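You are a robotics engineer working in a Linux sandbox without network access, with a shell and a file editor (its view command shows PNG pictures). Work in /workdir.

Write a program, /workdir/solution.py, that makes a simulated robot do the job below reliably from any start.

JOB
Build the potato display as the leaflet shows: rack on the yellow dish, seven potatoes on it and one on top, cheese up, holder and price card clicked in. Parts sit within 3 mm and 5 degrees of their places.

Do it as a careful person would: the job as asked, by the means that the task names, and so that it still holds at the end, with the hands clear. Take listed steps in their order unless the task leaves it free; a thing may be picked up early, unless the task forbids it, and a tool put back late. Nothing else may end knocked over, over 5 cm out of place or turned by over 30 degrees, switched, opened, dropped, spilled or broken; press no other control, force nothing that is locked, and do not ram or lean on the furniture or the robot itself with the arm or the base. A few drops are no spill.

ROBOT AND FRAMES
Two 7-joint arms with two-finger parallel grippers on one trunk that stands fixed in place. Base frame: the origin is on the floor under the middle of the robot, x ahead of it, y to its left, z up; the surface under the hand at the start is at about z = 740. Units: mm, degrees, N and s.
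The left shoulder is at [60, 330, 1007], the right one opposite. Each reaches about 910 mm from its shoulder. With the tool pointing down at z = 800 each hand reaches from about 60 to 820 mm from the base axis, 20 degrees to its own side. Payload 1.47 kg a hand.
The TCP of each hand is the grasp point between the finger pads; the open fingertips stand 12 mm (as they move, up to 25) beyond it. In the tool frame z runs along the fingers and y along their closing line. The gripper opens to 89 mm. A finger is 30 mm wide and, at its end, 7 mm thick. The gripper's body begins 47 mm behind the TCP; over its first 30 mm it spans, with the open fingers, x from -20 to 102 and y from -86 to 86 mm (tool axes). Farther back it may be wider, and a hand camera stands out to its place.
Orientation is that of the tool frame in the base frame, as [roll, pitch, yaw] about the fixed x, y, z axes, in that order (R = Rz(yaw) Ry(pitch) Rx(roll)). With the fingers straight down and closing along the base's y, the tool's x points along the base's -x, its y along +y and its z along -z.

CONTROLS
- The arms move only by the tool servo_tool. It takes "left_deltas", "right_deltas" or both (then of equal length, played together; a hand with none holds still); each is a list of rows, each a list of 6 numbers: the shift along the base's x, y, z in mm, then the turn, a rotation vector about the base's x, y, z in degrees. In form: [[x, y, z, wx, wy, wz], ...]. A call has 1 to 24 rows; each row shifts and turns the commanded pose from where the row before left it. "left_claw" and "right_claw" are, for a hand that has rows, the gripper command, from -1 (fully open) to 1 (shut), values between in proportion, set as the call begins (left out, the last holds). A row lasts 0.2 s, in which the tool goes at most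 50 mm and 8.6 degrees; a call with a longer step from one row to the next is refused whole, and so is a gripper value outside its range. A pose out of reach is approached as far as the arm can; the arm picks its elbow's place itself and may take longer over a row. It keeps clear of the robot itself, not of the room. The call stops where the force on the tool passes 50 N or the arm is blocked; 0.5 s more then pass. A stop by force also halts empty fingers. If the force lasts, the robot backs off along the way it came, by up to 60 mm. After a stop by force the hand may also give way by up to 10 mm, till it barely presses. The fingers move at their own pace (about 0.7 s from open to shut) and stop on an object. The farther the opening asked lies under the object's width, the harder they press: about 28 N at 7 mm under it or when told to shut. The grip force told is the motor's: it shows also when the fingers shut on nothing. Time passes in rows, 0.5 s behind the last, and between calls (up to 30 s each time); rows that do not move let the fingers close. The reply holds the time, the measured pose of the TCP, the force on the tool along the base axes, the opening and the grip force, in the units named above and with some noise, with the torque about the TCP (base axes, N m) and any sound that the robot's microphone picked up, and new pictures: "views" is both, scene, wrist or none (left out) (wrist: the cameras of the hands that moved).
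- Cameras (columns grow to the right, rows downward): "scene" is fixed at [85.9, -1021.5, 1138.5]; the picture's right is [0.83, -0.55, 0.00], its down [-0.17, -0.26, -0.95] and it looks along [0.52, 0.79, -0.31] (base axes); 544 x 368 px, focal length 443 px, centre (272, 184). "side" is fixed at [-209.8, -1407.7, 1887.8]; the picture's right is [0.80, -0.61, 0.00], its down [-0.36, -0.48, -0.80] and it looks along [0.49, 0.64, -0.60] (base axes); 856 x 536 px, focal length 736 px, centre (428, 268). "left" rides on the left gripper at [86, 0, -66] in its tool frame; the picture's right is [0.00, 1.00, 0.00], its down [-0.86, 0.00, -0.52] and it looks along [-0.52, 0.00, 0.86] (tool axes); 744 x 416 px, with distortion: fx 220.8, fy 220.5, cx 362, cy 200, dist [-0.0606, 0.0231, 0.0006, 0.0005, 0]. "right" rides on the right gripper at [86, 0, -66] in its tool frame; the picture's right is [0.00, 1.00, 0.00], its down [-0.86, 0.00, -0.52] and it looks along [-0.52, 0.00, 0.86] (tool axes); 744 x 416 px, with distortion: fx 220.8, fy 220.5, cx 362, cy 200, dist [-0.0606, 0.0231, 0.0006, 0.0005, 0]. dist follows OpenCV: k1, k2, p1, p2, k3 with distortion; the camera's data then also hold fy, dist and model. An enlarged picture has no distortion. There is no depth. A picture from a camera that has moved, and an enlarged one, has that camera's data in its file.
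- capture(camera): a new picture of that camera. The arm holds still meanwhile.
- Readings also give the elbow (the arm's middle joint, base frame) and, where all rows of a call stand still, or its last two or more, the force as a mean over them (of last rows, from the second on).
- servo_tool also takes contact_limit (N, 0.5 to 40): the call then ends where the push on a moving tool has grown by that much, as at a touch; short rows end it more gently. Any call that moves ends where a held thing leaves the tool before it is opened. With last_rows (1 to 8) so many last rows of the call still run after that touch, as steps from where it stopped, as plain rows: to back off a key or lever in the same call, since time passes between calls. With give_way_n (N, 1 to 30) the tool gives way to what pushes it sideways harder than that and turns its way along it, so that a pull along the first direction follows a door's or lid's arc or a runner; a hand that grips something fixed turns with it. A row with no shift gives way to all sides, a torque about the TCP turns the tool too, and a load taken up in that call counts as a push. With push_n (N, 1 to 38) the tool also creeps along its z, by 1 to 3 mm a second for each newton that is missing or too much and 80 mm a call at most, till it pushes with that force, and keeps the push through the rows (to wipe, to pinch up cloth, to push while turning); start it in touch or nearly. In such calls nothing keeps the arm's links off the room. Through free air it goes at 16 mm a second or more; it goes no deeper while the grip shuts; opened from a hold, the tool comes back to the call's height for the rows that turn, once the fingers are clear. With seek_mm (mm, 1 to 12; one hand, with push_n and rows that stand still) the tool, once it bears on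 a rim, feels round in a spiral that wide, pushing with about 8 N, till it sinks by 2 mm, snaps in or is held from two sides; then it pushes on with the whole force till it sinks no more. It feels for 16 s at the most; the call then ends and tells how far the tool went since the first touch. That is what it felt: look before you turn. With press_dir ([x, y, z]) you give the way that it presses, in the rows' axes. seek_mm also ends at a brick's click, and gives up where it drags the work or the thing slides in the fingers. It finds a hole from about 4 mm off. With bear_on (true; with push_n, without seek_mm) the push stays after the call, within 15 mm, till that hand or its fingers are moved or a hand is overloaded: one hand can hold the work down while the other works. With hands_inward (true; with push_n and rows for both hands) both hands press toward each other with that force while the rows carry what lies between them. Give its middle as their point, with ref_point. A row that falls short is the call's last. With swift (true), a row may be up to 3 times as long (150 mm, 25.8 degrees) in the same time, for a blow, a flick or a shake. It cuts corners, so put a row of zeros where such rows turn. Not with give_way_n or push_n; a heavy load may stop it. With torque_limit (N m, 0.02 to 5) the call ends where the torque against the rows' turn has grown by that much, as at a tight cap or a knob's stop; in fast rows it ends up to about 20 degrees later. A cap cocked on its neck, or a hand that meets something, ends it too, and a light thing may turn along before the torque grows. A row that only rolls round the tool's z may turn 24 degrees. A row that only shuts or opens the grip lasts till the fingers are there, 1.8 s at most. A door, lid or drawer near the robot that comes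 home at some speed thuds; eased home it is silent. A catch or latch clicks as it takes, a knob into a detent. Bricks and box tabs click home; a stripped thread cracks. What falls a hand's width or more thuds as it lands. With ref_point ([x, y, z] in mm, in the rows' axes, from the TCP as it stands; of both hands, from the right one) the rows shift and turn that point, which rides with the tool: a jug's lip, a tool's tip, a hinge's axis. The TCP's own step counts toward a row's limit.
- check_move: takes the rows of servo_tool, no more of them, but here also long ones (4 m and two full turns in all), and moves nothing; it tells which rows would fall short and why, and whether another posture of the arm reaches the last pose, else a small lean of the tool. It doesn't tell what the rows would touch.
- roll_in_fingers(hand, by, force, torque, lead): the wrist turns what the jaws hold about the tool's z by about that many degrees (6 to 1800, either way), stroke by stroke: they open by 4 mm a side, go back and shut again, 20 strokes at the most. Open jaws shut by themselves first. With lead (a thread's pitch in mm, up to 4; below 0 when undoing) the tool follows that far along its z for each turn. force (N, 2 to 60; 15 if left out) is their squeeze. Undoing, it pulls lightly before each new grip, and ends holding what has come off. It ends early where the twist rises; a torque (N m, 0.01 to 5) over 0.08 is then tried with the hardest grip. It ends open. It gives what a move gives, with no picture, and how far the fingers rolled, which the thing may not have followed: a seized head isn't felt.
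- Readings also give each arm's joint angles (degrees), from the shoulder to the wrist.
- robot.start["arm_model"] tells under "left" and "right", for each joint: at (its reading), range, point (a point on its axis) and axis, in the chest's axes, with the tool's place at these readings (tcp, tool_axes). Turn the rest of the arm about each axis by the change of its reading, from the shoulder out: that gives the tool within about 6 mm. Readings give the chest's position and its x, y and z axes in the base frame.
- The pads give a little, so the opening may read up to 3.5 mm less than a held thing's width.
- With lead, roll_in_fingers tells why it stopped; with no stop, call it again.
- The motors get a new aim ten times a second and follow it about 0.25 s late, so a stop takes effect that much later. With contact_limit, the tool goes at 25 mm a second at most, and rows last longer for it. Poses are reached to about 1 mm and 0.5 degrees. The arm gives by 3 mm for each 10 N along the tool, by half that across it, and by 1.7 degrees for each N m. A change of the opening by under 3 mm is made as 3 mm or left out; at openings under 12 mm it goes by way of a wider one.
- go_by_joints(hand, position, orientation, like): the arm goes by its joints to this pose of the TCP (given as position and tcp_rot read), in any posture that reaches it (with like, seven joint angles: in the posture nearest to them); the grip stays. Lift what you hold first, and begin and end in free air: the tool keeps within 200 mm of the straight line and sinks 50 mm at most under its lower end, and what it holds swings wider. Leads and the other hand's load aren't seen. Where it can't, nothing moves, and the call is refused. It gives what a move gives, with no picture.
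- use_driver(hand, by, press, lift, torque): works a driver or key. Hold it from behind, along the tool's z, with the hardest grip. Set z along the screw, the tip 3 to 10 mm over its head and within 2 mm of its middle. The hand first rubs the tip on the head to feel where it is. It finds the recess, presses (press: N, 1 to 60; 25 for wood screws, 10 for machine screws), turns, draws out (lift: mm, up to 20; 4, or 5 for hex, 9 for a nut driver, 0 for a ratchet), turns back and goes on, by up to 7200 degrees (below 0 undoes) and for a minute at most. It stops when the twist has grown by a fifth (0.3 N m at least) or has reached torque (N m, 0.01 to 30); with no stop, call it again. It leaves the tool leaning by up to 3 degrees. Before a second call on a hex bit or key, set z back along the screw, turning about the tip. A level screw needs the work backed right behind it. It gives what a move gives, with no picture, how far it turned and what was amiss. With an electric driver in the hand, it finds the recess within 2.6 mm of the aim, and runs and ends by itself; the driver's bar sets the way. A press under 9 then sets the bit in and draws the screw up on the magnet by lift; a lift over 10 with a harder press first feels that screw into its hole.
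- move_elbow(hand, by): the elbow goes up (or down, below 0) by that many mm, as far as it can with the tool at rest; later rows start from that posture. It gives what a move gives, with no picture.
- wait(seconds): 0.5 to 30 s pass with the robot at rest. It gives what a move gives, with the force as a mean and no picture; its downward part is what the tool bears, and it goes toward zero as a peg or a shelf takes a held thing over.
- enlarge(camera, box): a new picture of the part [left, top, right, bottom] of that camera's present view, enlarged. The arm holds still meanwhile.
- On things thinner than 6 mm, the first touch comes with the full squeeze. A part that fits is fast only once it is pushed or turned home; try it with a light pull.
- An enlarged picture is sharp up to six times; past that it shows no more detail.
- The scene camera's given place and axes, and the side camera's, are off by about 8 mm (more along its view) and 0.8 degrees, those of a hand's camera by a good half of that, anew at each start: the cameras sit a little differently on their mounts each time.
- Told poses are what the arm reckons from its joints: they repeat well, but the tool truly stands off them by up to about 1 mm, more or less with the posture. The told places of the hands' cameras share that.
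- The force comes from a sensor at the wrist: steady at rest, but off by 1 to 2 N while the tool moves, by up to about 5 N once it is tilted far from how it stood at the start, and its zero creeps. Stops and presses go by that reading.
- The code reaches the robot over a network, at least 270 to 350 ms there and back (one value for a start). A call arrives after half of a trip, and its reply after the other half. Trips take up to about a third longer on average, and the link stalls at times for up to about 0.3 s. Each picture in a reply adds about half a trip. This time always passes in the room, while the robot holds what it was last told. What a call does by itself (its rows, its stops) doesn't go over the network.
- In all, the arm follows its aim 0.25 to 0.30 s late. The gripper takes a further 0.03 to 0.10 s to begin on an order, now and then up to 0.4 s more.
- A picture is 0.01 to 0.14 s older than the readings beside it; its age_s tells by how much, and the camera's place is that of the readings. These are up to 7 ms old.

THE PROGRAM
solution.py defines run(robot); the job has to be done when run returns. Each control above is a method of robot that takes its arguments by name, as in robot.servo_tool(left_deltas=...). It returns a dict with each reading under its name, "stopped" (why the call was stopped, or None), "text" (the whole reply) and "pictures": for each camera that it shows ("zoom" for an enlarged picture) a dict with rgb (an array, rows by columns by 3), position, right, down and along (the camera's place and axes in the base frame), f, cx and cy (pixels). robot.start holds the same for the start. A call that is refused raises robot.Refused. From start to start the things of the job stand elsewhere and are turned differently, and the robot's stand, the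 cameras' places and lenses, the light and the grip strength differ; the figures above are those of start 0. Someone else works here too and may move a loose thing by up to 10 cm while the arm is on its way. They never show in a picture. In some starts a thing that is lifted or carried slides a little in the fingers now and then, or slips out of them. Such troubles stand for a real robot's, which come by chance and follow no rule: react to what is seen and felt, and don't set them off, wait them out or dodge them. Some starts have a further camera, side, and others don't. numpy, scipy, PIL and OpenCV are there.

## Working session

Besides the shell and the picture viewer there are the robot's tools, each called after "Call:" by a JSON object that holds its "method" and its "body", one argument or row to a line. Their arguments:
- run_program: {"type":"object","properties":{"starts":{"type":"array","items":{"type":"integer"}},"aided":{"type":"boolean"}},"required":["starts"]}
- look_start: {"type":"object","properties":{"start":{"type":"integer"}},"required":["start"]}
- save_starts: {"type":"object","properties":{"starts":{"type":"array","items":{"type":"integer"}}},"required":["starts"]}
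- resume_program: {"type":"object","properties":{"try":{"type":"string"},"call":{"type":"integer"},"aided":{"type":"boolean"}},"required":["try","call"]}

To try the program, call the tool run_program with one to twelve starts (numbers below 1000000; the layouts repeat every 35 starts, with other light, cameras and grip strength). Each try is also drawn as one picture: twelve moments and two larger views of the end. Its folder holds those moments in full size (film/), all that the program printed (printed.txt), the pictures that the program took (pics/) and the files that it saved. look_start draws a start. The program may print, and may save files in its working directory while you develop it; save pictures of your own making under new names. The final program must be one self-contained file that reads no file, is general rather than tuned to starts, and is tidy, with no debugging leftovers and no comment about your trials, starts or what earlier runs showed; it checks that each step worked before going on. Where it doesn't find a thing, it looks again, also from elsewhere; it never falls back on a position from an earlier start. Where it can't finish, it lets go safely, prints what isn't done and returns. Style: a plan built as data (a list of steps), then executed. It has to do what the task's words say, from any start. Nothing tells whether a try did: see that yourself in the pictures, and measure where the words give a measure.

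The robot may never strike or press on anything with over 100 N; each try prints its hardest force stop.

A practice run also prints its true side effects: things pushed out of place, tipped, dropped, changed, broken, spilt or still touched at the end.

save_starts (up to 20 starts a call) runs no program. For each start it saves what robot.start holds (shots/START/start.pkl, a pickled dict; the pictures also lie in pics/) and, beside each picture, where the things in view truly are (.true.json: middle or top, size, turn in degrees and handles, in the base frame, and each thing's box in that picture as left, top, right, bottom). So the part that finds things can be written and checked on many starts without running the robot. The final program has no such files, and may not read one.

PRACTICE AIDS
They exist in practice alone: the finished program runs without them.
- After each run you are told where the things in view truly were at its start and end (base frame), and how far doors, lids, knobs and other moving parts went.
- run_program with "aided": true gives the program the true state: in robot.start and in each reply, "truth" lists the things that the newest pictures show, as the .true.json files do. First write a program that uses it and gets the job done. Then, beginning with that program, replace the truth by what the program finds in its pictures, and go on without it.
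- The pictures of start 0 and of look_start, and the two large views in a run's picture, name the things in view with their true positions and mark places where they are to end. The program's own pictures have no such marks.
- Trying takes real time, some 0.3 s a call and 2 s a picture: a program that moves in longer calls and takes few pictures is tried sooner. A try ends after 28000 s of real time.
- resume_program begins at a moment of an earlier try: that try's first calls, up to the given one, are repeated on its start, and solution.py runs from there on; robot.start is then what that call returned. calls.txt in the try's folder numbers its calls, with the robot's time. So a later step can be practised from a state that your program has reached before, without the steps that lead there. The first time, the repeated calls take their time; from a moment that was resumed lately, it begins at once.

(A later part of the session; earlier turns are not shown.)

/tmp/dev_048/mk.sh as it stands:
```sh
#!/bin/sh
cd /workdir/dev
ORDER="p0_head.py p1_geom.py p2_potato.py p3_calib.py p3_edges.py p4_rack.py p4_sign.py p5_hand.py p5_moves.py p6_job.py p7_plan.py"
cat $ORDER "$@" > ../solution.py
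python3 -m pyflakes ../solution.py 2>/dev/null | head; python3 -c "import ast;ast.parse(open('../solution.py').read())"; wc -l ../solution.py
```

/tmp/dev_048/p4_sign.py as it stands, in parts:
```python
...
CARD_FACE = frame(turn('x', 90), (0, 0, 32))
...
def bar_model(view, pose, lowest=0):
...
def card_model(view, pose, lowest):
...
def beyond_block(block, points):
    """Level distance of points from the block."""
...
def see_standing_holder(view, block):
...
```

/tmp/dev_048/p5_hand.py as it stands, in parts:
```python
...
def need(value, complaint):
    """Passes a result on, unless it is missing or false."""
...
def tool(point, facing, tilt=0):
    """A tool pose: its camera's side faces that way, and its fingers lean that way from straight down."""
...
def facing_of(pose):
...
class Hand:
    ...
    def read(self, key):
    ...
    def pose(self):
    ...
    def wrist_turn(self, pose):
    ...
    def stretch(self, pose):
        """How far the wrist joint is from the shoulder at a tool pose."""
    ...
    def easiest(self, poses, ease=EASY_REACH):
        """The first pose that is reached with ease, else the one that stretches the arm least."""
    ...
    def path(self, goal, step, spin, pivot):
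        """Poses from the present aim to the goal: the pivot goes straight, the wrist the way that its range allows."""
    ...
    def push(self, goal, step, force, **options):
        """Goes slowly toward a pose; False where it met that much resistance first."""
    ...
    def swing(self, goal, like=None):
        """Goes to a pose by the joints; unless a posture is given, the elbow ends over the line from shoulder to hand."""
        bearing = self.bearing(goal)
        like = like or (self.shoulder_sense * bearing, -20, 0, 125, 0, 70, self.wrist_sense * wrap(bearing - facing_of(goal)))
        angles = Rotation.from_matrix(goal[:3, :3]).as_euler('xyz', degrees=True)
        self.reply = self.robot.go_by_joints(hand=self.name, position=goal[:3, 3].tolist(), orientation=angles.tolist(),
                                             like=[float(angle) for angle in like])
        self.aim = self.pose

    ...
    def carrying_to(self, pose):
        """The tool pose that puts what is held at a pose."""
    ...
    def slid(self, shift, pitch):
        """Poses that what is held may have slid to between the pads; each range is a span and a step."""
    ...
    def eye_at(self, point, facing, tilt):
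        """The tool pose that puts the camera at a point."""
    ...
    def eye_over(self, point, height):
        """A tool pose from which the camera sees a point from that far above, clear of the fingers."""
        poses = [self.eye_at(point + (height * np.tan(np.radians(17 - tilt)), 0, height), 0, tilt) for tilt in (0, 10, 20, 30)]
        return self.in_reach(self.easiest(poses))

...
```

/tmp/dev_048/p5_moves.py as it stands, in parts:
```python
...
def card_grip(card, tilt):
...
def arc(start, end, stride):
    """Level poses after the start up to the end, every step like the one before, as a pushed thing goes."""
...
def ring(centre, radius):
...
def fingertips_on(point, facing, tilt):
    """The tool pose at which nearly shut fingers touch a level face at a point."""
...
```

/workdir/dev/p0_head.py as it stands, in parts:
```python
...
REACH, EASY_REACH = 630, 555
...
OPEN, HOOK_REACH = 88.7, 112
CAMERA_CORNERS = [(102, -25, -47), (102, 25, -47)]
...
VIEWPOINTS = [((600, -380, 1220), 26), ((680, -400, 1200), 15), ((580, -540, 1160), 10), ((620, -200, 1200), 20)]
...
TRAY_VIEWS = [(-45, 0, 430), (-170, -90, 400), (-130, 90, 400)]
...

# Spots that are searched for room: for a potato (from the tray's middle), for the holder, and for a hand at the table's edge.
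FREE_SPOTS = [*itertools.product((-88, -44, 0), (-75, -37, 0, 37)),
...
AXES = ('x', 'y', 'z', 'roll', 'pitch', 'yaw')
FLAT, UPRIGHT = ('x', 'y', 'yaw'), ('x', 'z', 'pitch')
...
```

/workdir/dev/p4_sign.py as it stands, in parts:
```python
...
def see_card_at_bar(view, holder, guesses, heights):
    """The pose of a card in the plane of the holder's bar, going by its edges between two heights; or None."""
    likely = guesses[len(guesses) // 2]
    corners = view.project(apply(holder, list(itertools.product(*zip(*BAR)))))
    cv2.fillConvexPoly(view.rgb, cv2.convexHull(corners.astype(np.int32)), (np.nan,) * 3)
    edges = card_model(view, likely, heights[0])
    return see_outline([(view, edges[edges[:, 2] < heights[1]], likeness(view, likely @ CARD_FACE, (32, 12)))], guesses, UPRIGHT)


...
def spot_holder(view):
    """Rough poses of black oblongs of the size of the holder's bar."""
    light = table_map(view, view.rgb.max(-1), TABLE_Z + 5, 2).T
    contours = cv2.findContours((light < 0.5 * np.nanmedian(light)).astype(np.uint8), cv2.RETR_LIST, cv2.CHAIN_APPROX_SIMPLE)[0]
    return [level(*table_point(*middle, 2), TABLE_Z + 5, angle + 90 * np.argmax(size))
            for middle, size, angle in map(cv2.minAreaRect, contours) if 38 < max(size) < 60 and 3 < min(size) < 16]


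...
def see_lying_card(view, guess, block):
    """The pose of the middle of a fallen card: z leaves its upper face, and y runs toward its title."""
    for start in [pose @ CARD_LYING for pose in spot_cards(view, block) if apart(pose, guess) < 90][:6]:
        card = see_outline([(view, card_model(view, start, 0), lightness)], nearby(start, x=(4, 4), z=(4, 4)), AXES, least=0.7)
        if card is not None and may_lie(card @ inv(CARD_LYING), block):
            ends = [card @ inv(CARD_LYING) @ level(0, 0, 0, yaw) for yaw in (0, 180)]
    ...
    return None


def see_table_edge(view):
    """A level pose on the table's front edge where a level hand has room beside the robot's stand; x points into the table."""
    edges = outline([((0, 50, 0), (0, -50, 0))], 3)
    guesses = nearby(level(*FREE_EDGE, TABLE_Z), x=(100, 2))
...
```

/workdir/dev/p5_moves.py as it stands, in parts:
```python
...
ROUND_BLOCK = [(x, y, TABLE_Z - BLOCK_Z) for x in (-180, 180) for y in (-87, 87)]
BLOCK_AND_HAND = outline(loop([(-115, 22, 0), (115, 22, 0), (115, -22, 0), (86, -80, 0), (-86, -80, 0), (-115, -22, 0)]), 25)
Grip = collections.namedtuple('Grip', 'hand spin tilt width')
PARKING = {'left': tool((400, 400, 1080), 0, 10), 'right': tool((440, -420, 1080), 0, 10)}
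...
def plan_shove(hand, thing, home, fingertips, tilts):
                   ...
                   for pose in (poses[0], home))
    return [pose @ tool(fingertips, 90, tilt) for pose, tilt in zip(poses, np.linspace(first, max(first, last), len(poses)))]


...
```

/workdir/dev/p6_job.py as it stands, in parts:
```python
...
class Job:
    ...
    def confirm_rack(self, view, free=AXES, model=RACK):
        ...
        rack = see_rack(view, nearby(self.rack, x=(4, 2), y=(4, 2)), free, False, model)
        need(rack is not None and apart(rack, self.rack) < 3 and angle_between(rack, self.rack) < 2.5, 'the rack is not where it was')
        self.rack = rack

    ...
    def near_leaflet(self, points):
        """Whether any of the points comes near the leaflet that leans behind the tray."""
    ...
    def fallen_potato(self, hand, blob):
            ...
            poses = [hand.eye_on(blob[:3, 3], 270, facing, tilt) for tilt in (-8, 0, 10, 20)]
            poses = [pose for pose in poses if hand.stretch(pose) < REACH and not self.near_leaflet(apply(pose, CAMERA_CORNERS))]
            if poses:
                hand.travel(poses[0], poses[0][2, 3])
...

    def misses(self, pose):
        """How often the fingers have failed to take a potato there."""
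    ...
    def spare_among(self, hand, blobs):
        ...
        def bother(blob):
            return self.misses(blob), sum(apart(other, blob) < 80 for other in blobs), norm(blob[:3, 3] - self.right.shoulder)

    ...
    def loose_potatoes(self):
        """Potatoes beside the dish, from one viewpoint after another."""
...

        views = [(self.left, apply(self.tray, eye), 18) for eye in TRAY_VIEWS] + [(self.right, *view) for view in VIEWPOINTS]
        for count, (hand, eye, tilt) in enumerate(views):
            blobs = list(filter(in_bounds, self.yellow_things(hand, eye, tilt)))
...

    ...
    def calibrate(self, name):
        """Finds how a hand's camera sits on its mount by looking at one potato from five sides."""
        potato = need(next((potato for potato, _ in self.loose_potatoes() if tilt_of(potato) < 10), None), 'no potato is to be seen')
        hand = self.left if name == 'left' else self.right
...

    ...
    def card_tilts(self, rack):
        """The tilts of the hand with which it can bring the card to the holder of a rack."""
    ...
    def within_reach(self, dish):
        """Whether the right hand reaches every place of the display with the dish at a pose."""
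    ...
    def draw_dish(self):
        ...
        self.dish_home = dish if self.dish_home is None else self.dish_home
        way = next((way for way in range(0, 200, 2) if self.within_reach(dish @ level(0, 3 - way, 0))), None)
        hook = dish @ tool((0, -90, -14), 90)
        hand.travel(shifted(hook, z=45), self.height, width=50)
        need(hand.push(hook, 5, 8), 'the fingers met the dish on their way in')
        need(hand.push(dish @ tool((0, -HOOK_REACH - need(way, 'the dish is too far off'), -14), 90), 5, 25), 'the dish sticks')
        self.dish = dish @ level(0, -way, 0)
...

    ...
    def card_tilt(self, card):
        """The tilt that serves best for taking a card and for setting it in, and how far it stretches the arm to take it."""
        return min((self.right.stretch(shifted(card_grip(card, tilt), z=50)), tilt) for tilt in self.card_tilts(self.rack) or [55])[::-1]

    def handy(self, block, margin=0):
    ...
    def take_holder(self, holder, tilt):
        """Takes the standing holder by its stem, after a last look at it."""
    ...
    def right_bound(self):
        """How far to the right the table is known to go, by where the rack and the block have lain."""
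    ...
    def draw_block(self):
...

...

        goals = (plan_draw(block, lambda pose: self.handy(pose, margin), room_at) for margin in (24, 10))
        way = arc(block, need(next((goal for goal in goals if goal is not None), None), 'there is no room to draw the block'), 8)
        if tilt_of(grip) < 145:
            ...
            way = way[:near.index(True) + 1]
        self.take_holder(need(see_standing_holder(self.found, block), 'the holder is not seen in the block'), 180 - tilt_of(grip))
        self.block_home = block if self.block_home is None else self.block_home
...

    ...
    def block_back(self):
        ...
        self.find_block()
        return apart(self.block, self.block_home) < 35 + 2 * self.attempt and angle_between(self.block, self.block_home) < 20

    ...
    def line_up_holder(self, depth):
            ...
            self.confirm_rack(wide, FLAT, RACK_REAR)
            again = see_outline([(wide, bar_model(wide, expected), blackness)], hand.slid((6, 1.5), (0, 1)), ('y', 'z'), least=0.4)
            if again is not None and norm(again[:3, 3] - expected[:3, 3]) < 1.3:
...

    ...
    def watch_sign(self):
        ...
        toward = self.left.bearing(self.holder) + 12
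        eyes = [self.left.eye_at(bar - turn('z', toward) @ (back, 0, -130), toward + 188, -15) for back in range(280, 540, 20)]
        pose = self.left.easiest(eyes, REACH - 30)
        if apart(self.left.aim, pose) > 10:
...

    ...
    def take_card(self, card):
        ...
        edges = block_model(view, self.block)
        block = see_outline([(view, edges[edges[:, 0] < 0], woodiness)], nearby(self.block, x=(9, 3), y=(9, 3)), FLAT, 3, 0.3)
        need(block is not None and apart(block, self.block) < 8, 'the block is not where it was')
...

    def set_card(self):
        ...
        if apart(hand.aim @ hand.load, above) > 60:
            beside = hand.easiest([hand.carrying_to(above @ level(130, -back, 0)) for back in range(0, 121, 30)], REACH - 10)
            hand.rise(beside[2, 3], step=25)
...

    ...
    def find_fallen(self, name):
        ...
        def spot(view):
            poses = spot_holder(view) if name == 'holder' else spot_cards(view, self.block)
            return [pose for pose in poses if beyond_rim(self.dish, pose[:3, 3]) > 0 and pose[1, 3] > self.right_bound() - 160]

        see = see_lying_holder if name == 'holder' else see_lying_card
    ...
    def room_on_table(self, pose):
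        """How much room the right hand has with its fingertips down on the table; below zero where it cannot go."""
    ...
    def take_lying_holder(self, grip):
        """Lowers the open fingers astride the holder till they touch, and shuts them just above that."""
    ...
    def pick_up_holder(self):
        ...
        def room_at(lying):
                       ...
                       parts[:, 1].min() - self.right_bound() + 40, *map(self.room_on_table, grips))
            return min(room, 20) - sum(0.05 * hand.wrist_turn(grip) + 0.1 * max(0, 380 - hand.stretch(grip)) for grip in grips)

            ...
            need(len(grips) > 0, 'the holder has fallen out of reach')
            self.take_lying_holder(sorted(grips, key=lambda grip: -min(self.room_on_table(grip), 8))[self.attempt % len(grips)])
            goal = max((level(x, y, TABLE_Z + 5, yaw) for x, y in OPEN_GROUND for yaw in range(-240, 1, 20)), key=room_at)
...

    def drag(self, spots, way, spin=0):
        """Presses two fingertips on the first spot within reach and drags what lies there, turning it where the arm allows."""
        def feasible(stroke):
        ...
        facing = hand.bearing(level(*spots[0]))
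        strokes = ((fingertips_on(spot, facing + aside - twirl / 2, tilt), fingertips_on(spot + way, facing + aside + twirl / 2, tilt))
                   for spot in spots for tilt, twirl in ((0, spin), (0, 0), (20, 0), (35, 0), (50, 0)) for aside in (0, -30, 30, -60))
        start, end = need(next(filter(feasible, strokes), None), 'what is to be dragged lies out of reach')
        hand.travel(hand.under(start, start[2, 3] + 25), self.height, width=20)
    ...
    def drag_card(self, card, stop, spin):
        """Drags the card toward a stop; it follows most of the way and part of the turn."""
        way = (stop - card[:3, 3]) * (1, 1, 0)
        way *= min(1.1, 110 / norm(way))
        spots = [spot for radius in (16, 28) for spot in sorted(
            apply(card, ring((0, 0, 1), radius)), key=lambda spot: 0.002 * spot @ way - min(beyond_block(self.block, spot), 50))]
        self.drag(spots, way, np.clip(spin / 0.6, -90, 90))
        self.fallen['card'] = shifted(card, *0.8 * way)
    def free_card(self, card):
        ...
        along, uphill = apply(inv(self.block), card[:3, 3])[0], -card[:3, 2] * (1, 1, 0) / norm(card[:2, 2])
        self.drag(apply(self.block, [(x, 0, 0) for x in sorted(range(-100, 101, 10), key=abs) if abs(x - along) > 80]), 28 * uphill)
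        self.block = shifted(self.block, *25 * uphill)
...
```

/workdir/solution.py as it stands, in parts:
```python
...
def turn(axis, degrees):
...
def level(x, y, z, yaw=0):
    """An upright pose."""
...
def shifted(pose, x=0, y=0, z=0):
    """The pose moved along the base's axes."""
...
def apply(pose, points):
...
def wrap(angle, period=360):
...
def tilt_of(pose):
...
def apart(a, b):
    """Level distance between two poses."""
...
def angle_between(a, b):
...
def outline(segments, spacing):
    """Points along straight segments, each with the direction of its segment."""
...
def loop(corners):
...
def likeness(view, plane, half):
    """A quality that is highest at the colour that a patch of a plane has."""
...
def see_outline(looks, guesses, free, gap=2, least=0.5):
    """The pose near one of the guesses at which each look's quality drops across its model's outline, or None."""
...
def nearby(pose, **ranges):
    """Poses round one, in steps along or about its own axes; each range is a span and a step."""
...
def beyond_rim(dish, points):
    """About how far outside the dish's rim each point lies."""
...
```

```bash
cd /workdir/dev; cp /workdir/solution.py /tmp/before_wrap.py; cat > /tmp/wrap.py <<'EOF'
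import sys
sys.path.insert(0,'/workdir/dev')
def sub(f,a,b):
    s=open(f).read()
    assert s.count(a)==1,(f,a,s.count(a))
    open(f,'w').write(s.replace(a,b))
sub('p0_head.py',"# Spots that are searched for room: for a potato (from the tray's middle), for the holder, and for a hand at the table's edge.",
 "# Spots that are searched for room: for a potato (from the tray's middle), the holder, and a hand at the table's edge.")
f='p4_sign.py'
sub(f,"    return see_outline([(view, edges[edges[:, 2] < heights[1]], likeness(view, likely @ CARD_FACE, (32, 12)))], guesses, UPRIGHT)",
"    look = view, edges[edges[:, 2] < heights[1]], likeness(view, likely @ CARD_FACE, (32, 12))\n    return see_outline([look], guesses, UPRIGHT)")
sub(f,"    contours = cv2.findContours((light < 0.5 * np.nanmedian(light)).astype(np.uint8), cv2.RETR_LIST, cv2.CHAIN_APPROX_SIMPLE)[0]",
"    dark = (light < 0.5 * np.nanmedian(light)).astype(np.uint8)\n    contours = cv2.findContours(dark, cv2.RETR_LIST, cv2.CHAIN_APPROX_SIMPLE)[0]")
sub(f,"        card = see_outline([(view, card_model(view, start, 0), lightness)], nearby(start, x=(4, 4), z=(4, 4)), AXES, least=0.7)",
"        look = view, card_model(view, start, 0), lightness\n        card = see_outline([look], nearby(start, x=(4, 4), z=(4, 4)), AXES, least=0.7)")
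sub(f,'''"""A level pose on the table's front edge where a level hand has room beside the robot's stand; x points into the table."""''',
'''"""A pose on the table's front edge where a level hand has room beside the robot's stand; x points inward."""''')
f='p5_hand.py'
sub(f,"        like = like or (self.shoulder_sense * bearing, -20, 0, 125, 0, 70, self.wrist_sense * wrap(bearing - facing_of(goal)))",
"        wrist = self.wrist_sense * wrap(bearing - facing_of(goal))\n        like = like or (self.shoulder_sense * bearing, -20, 0, 125, 0, 70, wrist)")
sub(f,"        poses = [self.eye_at(point + (height * np.tan(np.radians(17 - tilt)), 0, height), 0, tilt) for tilt in (0, 10, 20, 30)]",
"        poses = [self.eye_at(point + (height * np.tan(np.radians(17 - tilt)), 0, height), 0, tilt)\n                 for tilt in (0, 10, 20, 30)]")
f='p5_moves.py'
sub(f,"BLOCK_AND_HAND = outline(loop([(-115, 22, 0), (115, 22, 0), (115, -22, 0), (86, -80, 0), (-86, -80, 0), (-115, -22, 0)]), 25)",
"BLOCK_AND_HAND = outline(loop([(-115, 22, 0), (115, 22, 0), (115, -22, 0),\n                               (86, -80, 0), (-86, -80, 0), (-115, -22, 0)]), 25)")
sub(f,"    return [pose @ tool(fingertips, 90, tilt) for pose, tilt in zip(poses, np.linspace(first, max(first, last), len(poses)))]",
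"    leans = np.linspace(first, max(first, last), len(poses))\n    return [pose @ tool(fingertips, 90, tilt) for pose, tilt in zip(poses, leans)]")
f='p6_job.py'
sub(f,"        need(rack is not None and apart(rack, self.rack) < 3 and angle_between(rack, self.rack) < 2.5, 'the rack is not where it was')",
"        need(rack is not None and apart(rack, self.rack) < 3 and angle_between(rack, self.rack) < 2.5,\n             'the rack is not where it was')")
sub(f,"            poses = [pose for pose in poses if hand.stretch(pose) < REACH and not self.near_leaflet(apply(pose, CAMERA_CORNERS))]",
"            poses = [pose for pose in poses\n                     if hand.stretch(pose) < REACH and not self.near_leaflet(apply(pose, CAMERA_CORNERS))]")
sub(f,"            return self.misses(blob), sum(apart(other, blob) < 80 for other in blobs), norm(blob[:3, 3] - self.right.shoulder)",
"            crowding = sum(apart(other, blob) < 80 for other in blobs)\n            return self.misses(blob), crowding, norm(blob[:3, 3] - self.right.shoulder)")
sub(f,"        views = [(self.left, apply(self.tray, eye), 18) for eye in TRAY_VIEWS] + [(self.right, *view) for view in VIEWPOINTS]",
"        views = [(self.left, apply(self.tray, eye), 18) for eye in TRAY_VIEWS]\n        views += [(self.right, *view) for view in VIEWPOINTS]")
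sub(f,"        potato = need(next((potato for potato, _ in self.loose_potatoes() if tilt_of(potato) < 10), None), 'no potato is to be seen')",
"        level_ones = (potato for potato, _ in self.loose_potatoes() if tilt_of(potato) < 10)\n        potato = need(next(level_ones, None), 'no potato is to be seen')")
sub(f,"""        way = next((way for way in range(0, 200, 2) if self.within_reach(dish @ level(0, 3 - way, 0))), None)
""","""        ways = (way for way in range(0, 200, 2) if self.within_reach(dish @ level(0, 3 - way, 0)))
        way = need(next(ways, None), 'the dish is too far off')
""")
sub(f,"""        need(hand.push(dish @ tool((0, -HOOK_REACH - need(way, 'the dish is too far off'), -14), 90), 5, 25), 'the dish sticks')""",
"""        need(hand.push(dish @ tool((0, -HOOK_REACH - way, -14), 90), 5, 25), 'the dish sticks')""")
sub(f,'''        """The tilt that serves best for taking a card and for setting it in, and how far it stretches the arm to take it."""
        return min((self.right.stretch(shifted(card_grip(card, tilt), z=50)), tilt) for tilt in self.card_tilts(self.rack) or [55])[::-1]
''','''        """The tilt that serves best for taking a card and setting it in, and how far taking it stretches the arm."""
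        tilts = self.card_tilts(self.rack) or [55]
        return min((self.right.stretch(shifted(card_grip(card, tilt), z=50)), tilt) for tilt in tilts)[::-1]
''')
sub(f,"        way = arc(block, need(next((goal for goal in goals if goal is not None), None), 'there is no room to draw the block'), 8)",
"        goal = need(next((goal for goal in goals if goal is not None), None), 'there is no room to draw the block')\n        way = arc(block, goal, 8)")
sub(f,"        self.take_holder(need(see_standing_holder(self.found, block), 'the holder is not seen in the block'), 180 - tilt_of(grip))",
"        holder = need(see_standing_holder(self.found, block), 'the holder is not seen in the block')\n        self.take_holder(holder, 180 - tilt_of(grip))")
sub(f,"        return apart(self.block, self.block_home) < 35 + 2 * self.attempt and angle_between(self.block, self.block_home) < 20",
"        return (apart(self.block, self.block_home) < 35 + 2 * self.attempt\n                and angle_between(self.block, self.block_home) < 20)")
sub(f,"            again = see_outline([(wide, bar_model(wide, expected), blackness)], hand.slid((6, 1.5), (0, 1)), ('y', 'z'), least=0.4)",
"            look = wide, bar_model(wide, expected), blackness\n            again = see_outline([look], hand.slid((6, 1.5), (0, 1)), ('y', 'z'), least=0.4)")
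sub(f,"        eyes = [self.left.eye_at(bar - turn('z', toward) @ (back, 0, -130), toward + 188, -15) for back in range(280, 540, 20)]",
"        eyes = [self.left.eye_at(bar - turn('z', toward) @ (back, 0, -130), toward + 188, -15)\n                for back in range(280, 540, 20)]")
sub(f,"        block = see_outline([(view, edges[edges[:, 0] < 0], woodiness)], nearby(self.block, x=(9, 3), y=(9, 3)), FLAT, 3, 0.3)",
"        look = view, edges[edges[:, 0] < 0], woodiness\n        block = see_outline([look], nearby(self.block, x=(9, 3), y=(9, 3)), FLAT, gap=3, least=0.3)")
sub(f,"            beside = hand.easiest([hand.carrying_to(above @ level(130, -back, 0)) for back in range(0, 121, 30)], REACH - 10)",
"            besides = [hand.carrying_to(above @ level(130, -back, 0)) for back in range(0, 121, 30)]\n            beside = hand.easiest(besides, REACH - 10)")
sub(f,"            return [pose for pose in poses if beyond_rim(self.dish, pose[:3, 3]) > 0 and pose[1, 3] > self.right_bound() - 160]",
"            return [pose for pose in poses\n                    if beyond_rim(self.dish, pose[:3, 3]) > 0 and pose[1, 3] > self.right_bound() - 160]")
sub(f,"            return min(room, 20) - sum(0.05 * hand.wrist_turn(grip) + 0.1 * max(0, 380 - hand.stretch(grip)) for grip in grips)",
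"            strain = sum(0.05 * hand.wrist_turn(grip) + 0.1 * max(0, 380 - hand.stretch(grip)) for grip in grips)\n            return min(room, 20) - strain")
sub(f,"            self.take_lying_holder(sorted(grips, key=lambda grip: -min(self.room_on_table(grip), 8))[self.attempt % len(grips)])",
"            grips.sort(key=lambda grip: -min(self.room_on_table(grip), 8))\n            self.take_lying_holder(grips[self.attempt % len(grips)])")
sub(f,'''"""Presses two fingertips on the first spot within reach and drags what lies there, turning it where the arm allows."""''',
'''"""Presses two fingertips on the first spot within reach and drags what lies there, turning it if it can."""''')
sub(f,"""        strokes = ((fingertips_on(spot, facing + aside - twirl / 2, tilt), fingertips_on(spot + way, facing + aside + twirl / 2, tilt))
                   for spot in spots for tilt, twirl in ((0, spin), (0, 0), (20, 0), (35, 0), (50, 0)) for aside in (0, -30, 30, -60))
""","""        manners = ((0, spin), (0, 0), (20, 0), (35, 0), (50, 0))
        strokes = ((fingertips_on(spot, facing + aside - twirl / 2, tilt),
                    fingertips_on(spot + way, facing + aside + twirl / 2, tilt))
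                   for spot in spots for tilt, twirl in manners for aside in (0, -30, 30, -60))
""")
sub(f,"""        way = (stop - card[:3, 3]) * (1, 1, 0)
        way *= min(1.1, 110 / norm(way))
        spots = [spot for radius in (16, 28) for spot in sorted(
            apply(card, ring((0, 0, 1), radius)), key=lambda spot: 0.002 * spot @ way - min(beyond_block(self.block, spot), 50))]
""","""        def bother(spot):
            return 0.002 * spot @ way - min(beyond_block(self.block, spot), 50)

        way = (stop - card[:3, 3]) * (1, 1, 0)
        way *= min(1.1, 110 / norm(way))
        spots = [spot for radius in (16, 28) for spot in sorted(apply(card, ring((0, 0, 1), radius)), key=bother)]
""")
sub(f,"        self.drag(apply(self.block, [(x, 0, 0) for x in sorted(range(-100, 101, 10), key=abs) if abs(x - along) > 80]), 28 * uphill)",
"        spots = [(x, 0, 0) for x in sorted(range(-100, 101, 10), key=abs) if abs(x - along) > 80]\n        self.drag(apply(self.block, spots), 28 * uphill)")
EOF
python3 /tmp/wrap.py; awk 'length>124 {print FILENAME":"FNR": "$0}' p[0-9]*.py; ./mk.sh; python3 /tmp/lint.py; sed -n 960,1165p /workdir/solution.py
```

```text
2082 ../solution.py
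once: ['run']
long >130: 0  >120: 19 124
no docstring: ['__init__', 'project', '__init__', '__init__', 'card_sits']
                break
            self.aim = self.pose

    def swing(self, goal, like=None):
        """Goes to a pose by the joints; unless a posture is given, the elbow ends over the line from shoulder to hand."""
        bearing = self.bearing(goal)
        wrist = self.wrist_sense * wrap(bearing - facing_of(goal))
        like = like or (self.shoulder_sense * bearing, -20, 0, 125, 0, 70, wrist)
        angles = Rotation.from_matrix(goal[:3, :3]).as_euler('xyz', degrees=True)
        self.reply = self.robot.go_by_joints(hand=self.name, position=goal[:3, 3].tolist(), orientation=angles.tolist(),
                                             like=[float(angle) for angle in like])
        self.aim = self.pose

    def pause(self):
        self.send([[0] * 6])

    def take(self, thing, least, most, name):
        """Shuts the fingers on a thing whose width lies between two bounds."""
        self.send([[0] * 6] * 2, width=max(0, least - 8))
        need(least < self.read('width') < most, f'the fingers did not close on the {name}')
        self.load, self.source, self.load_width = inv(self.pose) @ thing, thing, self.read('width')
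        self.load[1, 3] = (inv(self.aim) @ thing)[1, 3]

    def let_go(self, width):
        self.send([[0] * 6] * 2, width=width)
        self.load = None

    def is_fast(self):
        """Eases off what is held and pulls lightly on it; True where it does not come along."""
        self.follow([shifted(self.aim, z=max(0, self.pose[2, 3] - self.aim[2, 3]))])
        start = self.aim
        if self.push(shifted(start, z=12), 1, 3) or not self.holds:
            return False
        self.follow([start])
        return True

    def carrying_to(self, pose):
        """The tool pose that puts what is held at a pose."""
        return pose @ inv(self.load)

    def slid(self, shift, pitch):
        """Poses that what is held may have slid to between the pads; each range is a span and a step."""
        return [pose @ self.load for pose in nearby(self.pose, x=shift, z=shift, pitch=pitch)]

    def seen_holding(self, pose, name):
        self.load = inv(self.pose) @ need(pose, f'the {name} is not seen in the fingers')

    def eye_at(self, point, facing, tilt):
        """The tool pose that puts the camera at a point."""
        pose = tool((0, 0, 0), facing, tilt)
        return shifted(pose, *(np.array(point) - (pose @ self.camera)[:3, 3]))

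    def eye_on(self, point, distance, facing, tilt):
        """The tool pose from which the camera looks at a point."""
        along = (tool((0, 0, 0), facing, tilt) @ self.camera)[:3, 2]
        return self.eye_at(np.array(point) - distance * along, facing, tilt)

    def eye_over(self, point, height):
        """A tool pose from which the camera sees a point from that far above, clear of the fingers."""
        poses = [self.eye_at(point + (height * np.tan(np.radians(17 - tilt)), 0, height), 0, tilt)
                 for tilt in (0, 10, 20, 30)]
        return self.in_reach(self.easiest(poses))

    def picture(self):
        self.pause()
        return View(self.robot.capture(camera=self.name)['pictures'][self.name], self.mount)

    def close_up(self, point, half):
        """An enlarged picture of what lies within that many millimetres of a point."""
        self.pause()
        camera = self.pose @ self.camera @ self.mount
        corners = np.array(point) + half * np.r_[np.eye(3)[:2], -np.eye(3)[:2]] @ camera[:3, :3].T
        pixels = self.lens.project(corners, camera)
        size = np.array(self.lens.rgb.shape[1::-1])
        low = np.clip(pixels.min(0), 0, size - 60)
        high = np.clip(pixels.max(0), low + 60, size)
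        box = [int(value) for value in (*low, *high)]
        return View(self.robot.enlarge(camera=self.name, box=box)['pictures']['zoom'], self.mount)


# ---------------------------------------------------------------- grips and ways of sliding things

RACK_SEAT, HOLDER_SEAT, CARD_SEAT = level(0, 0, 4), level(0, 107.5, 0), level(0, 0, 119)
BLOCK_ENDS = [(x, y, 0) for x in (-115, 115) for y in (-22, 22)]
ROUND_BLOCK = [(x, y, TABLE_Z - BLOCK_Z) for x in (-180, 180) for y in (-87, 87)]
BLOCK_AND_HAND = outline(loop([(-115, 22, 0), (115, 22, 0), (115, -22, 0),
                               (86, -80, 0), (-86, -80, 0), (-115, -22, 0)]), 25)
Grip = collections.namedtuple('Grip', 'hand spin tilt width')
PARKING = {'left': tool((400, 400, 1080), 0, 10), 'right': tool((440, -420, 1080), 0, 10)}


def tab_grip(rack, tab, side):
    return rack @ tool((tab * RACK_HALF, 0, 30), side * 90)


def stands(potato):
    return tilt_of(potato) < 30


def stance(potato):
    """A level pose at a potato's grip point; x runs along the potato or, if it has fallen, the way its cheese looks."""
    heading = yaw_of(potato) if stands(potato) else np.degrees(np.arctan2(potato[1, 2], potato[0, 2]))
    return level(*apply(potato, POTATO_GRIP), heading)


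def potato_grips(potato, left, right):
    """Ways to take a potato, the best first: hand, turn from the potato's stance, tilt and opening."""
    if stands(potato):
        ways = [(hand, spins, tilt, width) for spins, width in (((0, 180), 65), ((90, 270), 82), ((45, 135, 225, 315), 80))
                for hand, tilt in ((right, 0), (left, 0), (left, 20), (right, 20), (left, 35))]
    else:
        holds = [(0, -10), (0, 10), (180, 0), (180, 25)] if tilt_of(potato) < 120 else [(0, -20)]
        ways = [(hand, (spin,), tilt, 86) for spin, tilt in holds for hand in (right, left)]
    for hand, spins, tilt, width in ways:
        for spin in sorted(spins, key=lambda spin: hand.wrist_turn(stance(potato) @ tool((0, 0, 0), spin))):
            yield Grip(hand, spin, tilt, width)


def clear_of(potatoes, points):
    """Whether all points lie a little outside the outlines of those potatoes that reach up to them."""
    return all(norm(apply(inv(stance(potato)), points)[:, :2] / POTATO_HALF, axis=1).min() > 1.12
               for potato in potatoes if potato[2, 3] > points[:, 2].min() - 20)


def stem_grip(holder, tilt):
    return upright(holder) @ tool((0, -8, 86), 90, tilt)


def card_grip(card, tilt):
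    return card @ tool((0, 0, 73), 180, tilt)


def card_seat(rack):
    return rack @ HOLDER_SEAT @ CARD_SEAT


def arc(start, end, stride):
    """Level poses after the start up to the end, every step like the one before, as a pushed thing goes."""
    gap = inv(start) @ end
    count = int(np.ceil(max(1, norm(gap[:2, 3]) / stride, abs(yaw_of(gap)) / 4)))
    spin = yaw_of(gap) / count
    shift = np.linalg.solve(sum(turn('z', spin * k) for k in range(count)), (*gap[:2, 3], 0))
    return [start @ np.linalg.matrix_power(level(*shift, spin), k + 1) for k in range(count)]


def plan_draw(block, in_reach, room_at):
    """Where to draw the block to, on a short arc along which there is much room."""
    plans = []
    for slip, spin in itertools.product(np.linspace(-0.3, 0.3, 7), np.linspace(-3.5, 3.5, 15)):
        pose, room = block, 45
        for count in range(45):
            if in_reach(pose):
                plans.append((10 * count + 200 * abs(slip) + abs(spin) * count - 8 * room, pose))
                break
            pose = pose @ level(10 * slip, -10, 0, spin)
            room = min(room, room_at(pose))
            if room < 0:
                break
    return min(plans, key=lambda plan: plan[0])[1] if plans else None


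def plan_shove(hand, thing, home, fingertips, tilts):
    """Tool poses that push a thing away from the robot to its home, leaning no more than the arm's reach asks."""
    poses = [thing @ level(0, -14, 0), thing] + arc(thing, home, 6)
    first, last = (min(tilts, key=lambda tilt: max(REACH - 15, hand.stretch(pose @ tool(fingertips, 90, tilt))))
                   for pose in (poses[0], home))
    leans = np.linspace(first, max(first, last), len(poses))
    return [pose @ tool(fingertips, 90, tilt) for pose, tilt in zip(poses, leans)]


def ring(centre, radius):
    return [centre + radius * turn('z', angle)[:, 0] for angle in range(0, 360, 30)]


def plan_route(start, goal, corners, room_at):
    """The first stop on a short way to a goal that keeps out of tight places, by way of some corners if need be."""
    def toll(a, b):
        return norm(b - a) * np.mean(1 + (np.minimum(room_at(line(a, b, 25)), 0) / 8) ** 2)

    routes = [[start, *first, *stops, goal] for first in [()] + [(point,) for point in ring(start, 80)]
              for count in range(3) for stops in itertools.permutations(corners, count)]
    route = min(routes, key=lambda route: sum(map(toll, route, route[1:])) + 10 * len(route))
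    return next((stop for stop in route[1:] if norm(stop - start) > 25), goal)


def fingertips_on(point, facing, tilt):
    """The tool pose at which nearly shut fingers touch a level face at a point."""
    return tool(point, facing, tilt) @ level(15 * np.sign(tilt), 0, -25)


def neck_grip(lying):
    """The grip on a lying holder's stem, just under the bar, from which it can be set in."""
    return upright(lying, TABLE_Z) @ fingertips_on((0, -18, 0), 90, -30)


def lying_grips(lying):
    """Grips on a lying holder's bar or stem that serve to carry it elsewhere, the more upright first."""
    holds = [((x, 0, 0), facing) for x in (-30, 30) for facing in (0, 180)]
    holds += [((0, y, 0), facing) for y in (-30, -55) for facing in (90, -90)]
    return [fingertips_on((*apply(lying, point)[:2], TABLE_Z), yaw_of(lying) + facing, tilt)
            for tilt in (0, 20, 35, 50) for point, facing in holds]


# ---------------------------------------------------------------- the job

class Job:
```

```bash
cp -r /workdir/dev /tmp/dev_050; grep -c "truth\|open(" /workdir/solution.py
```

```text
0
```

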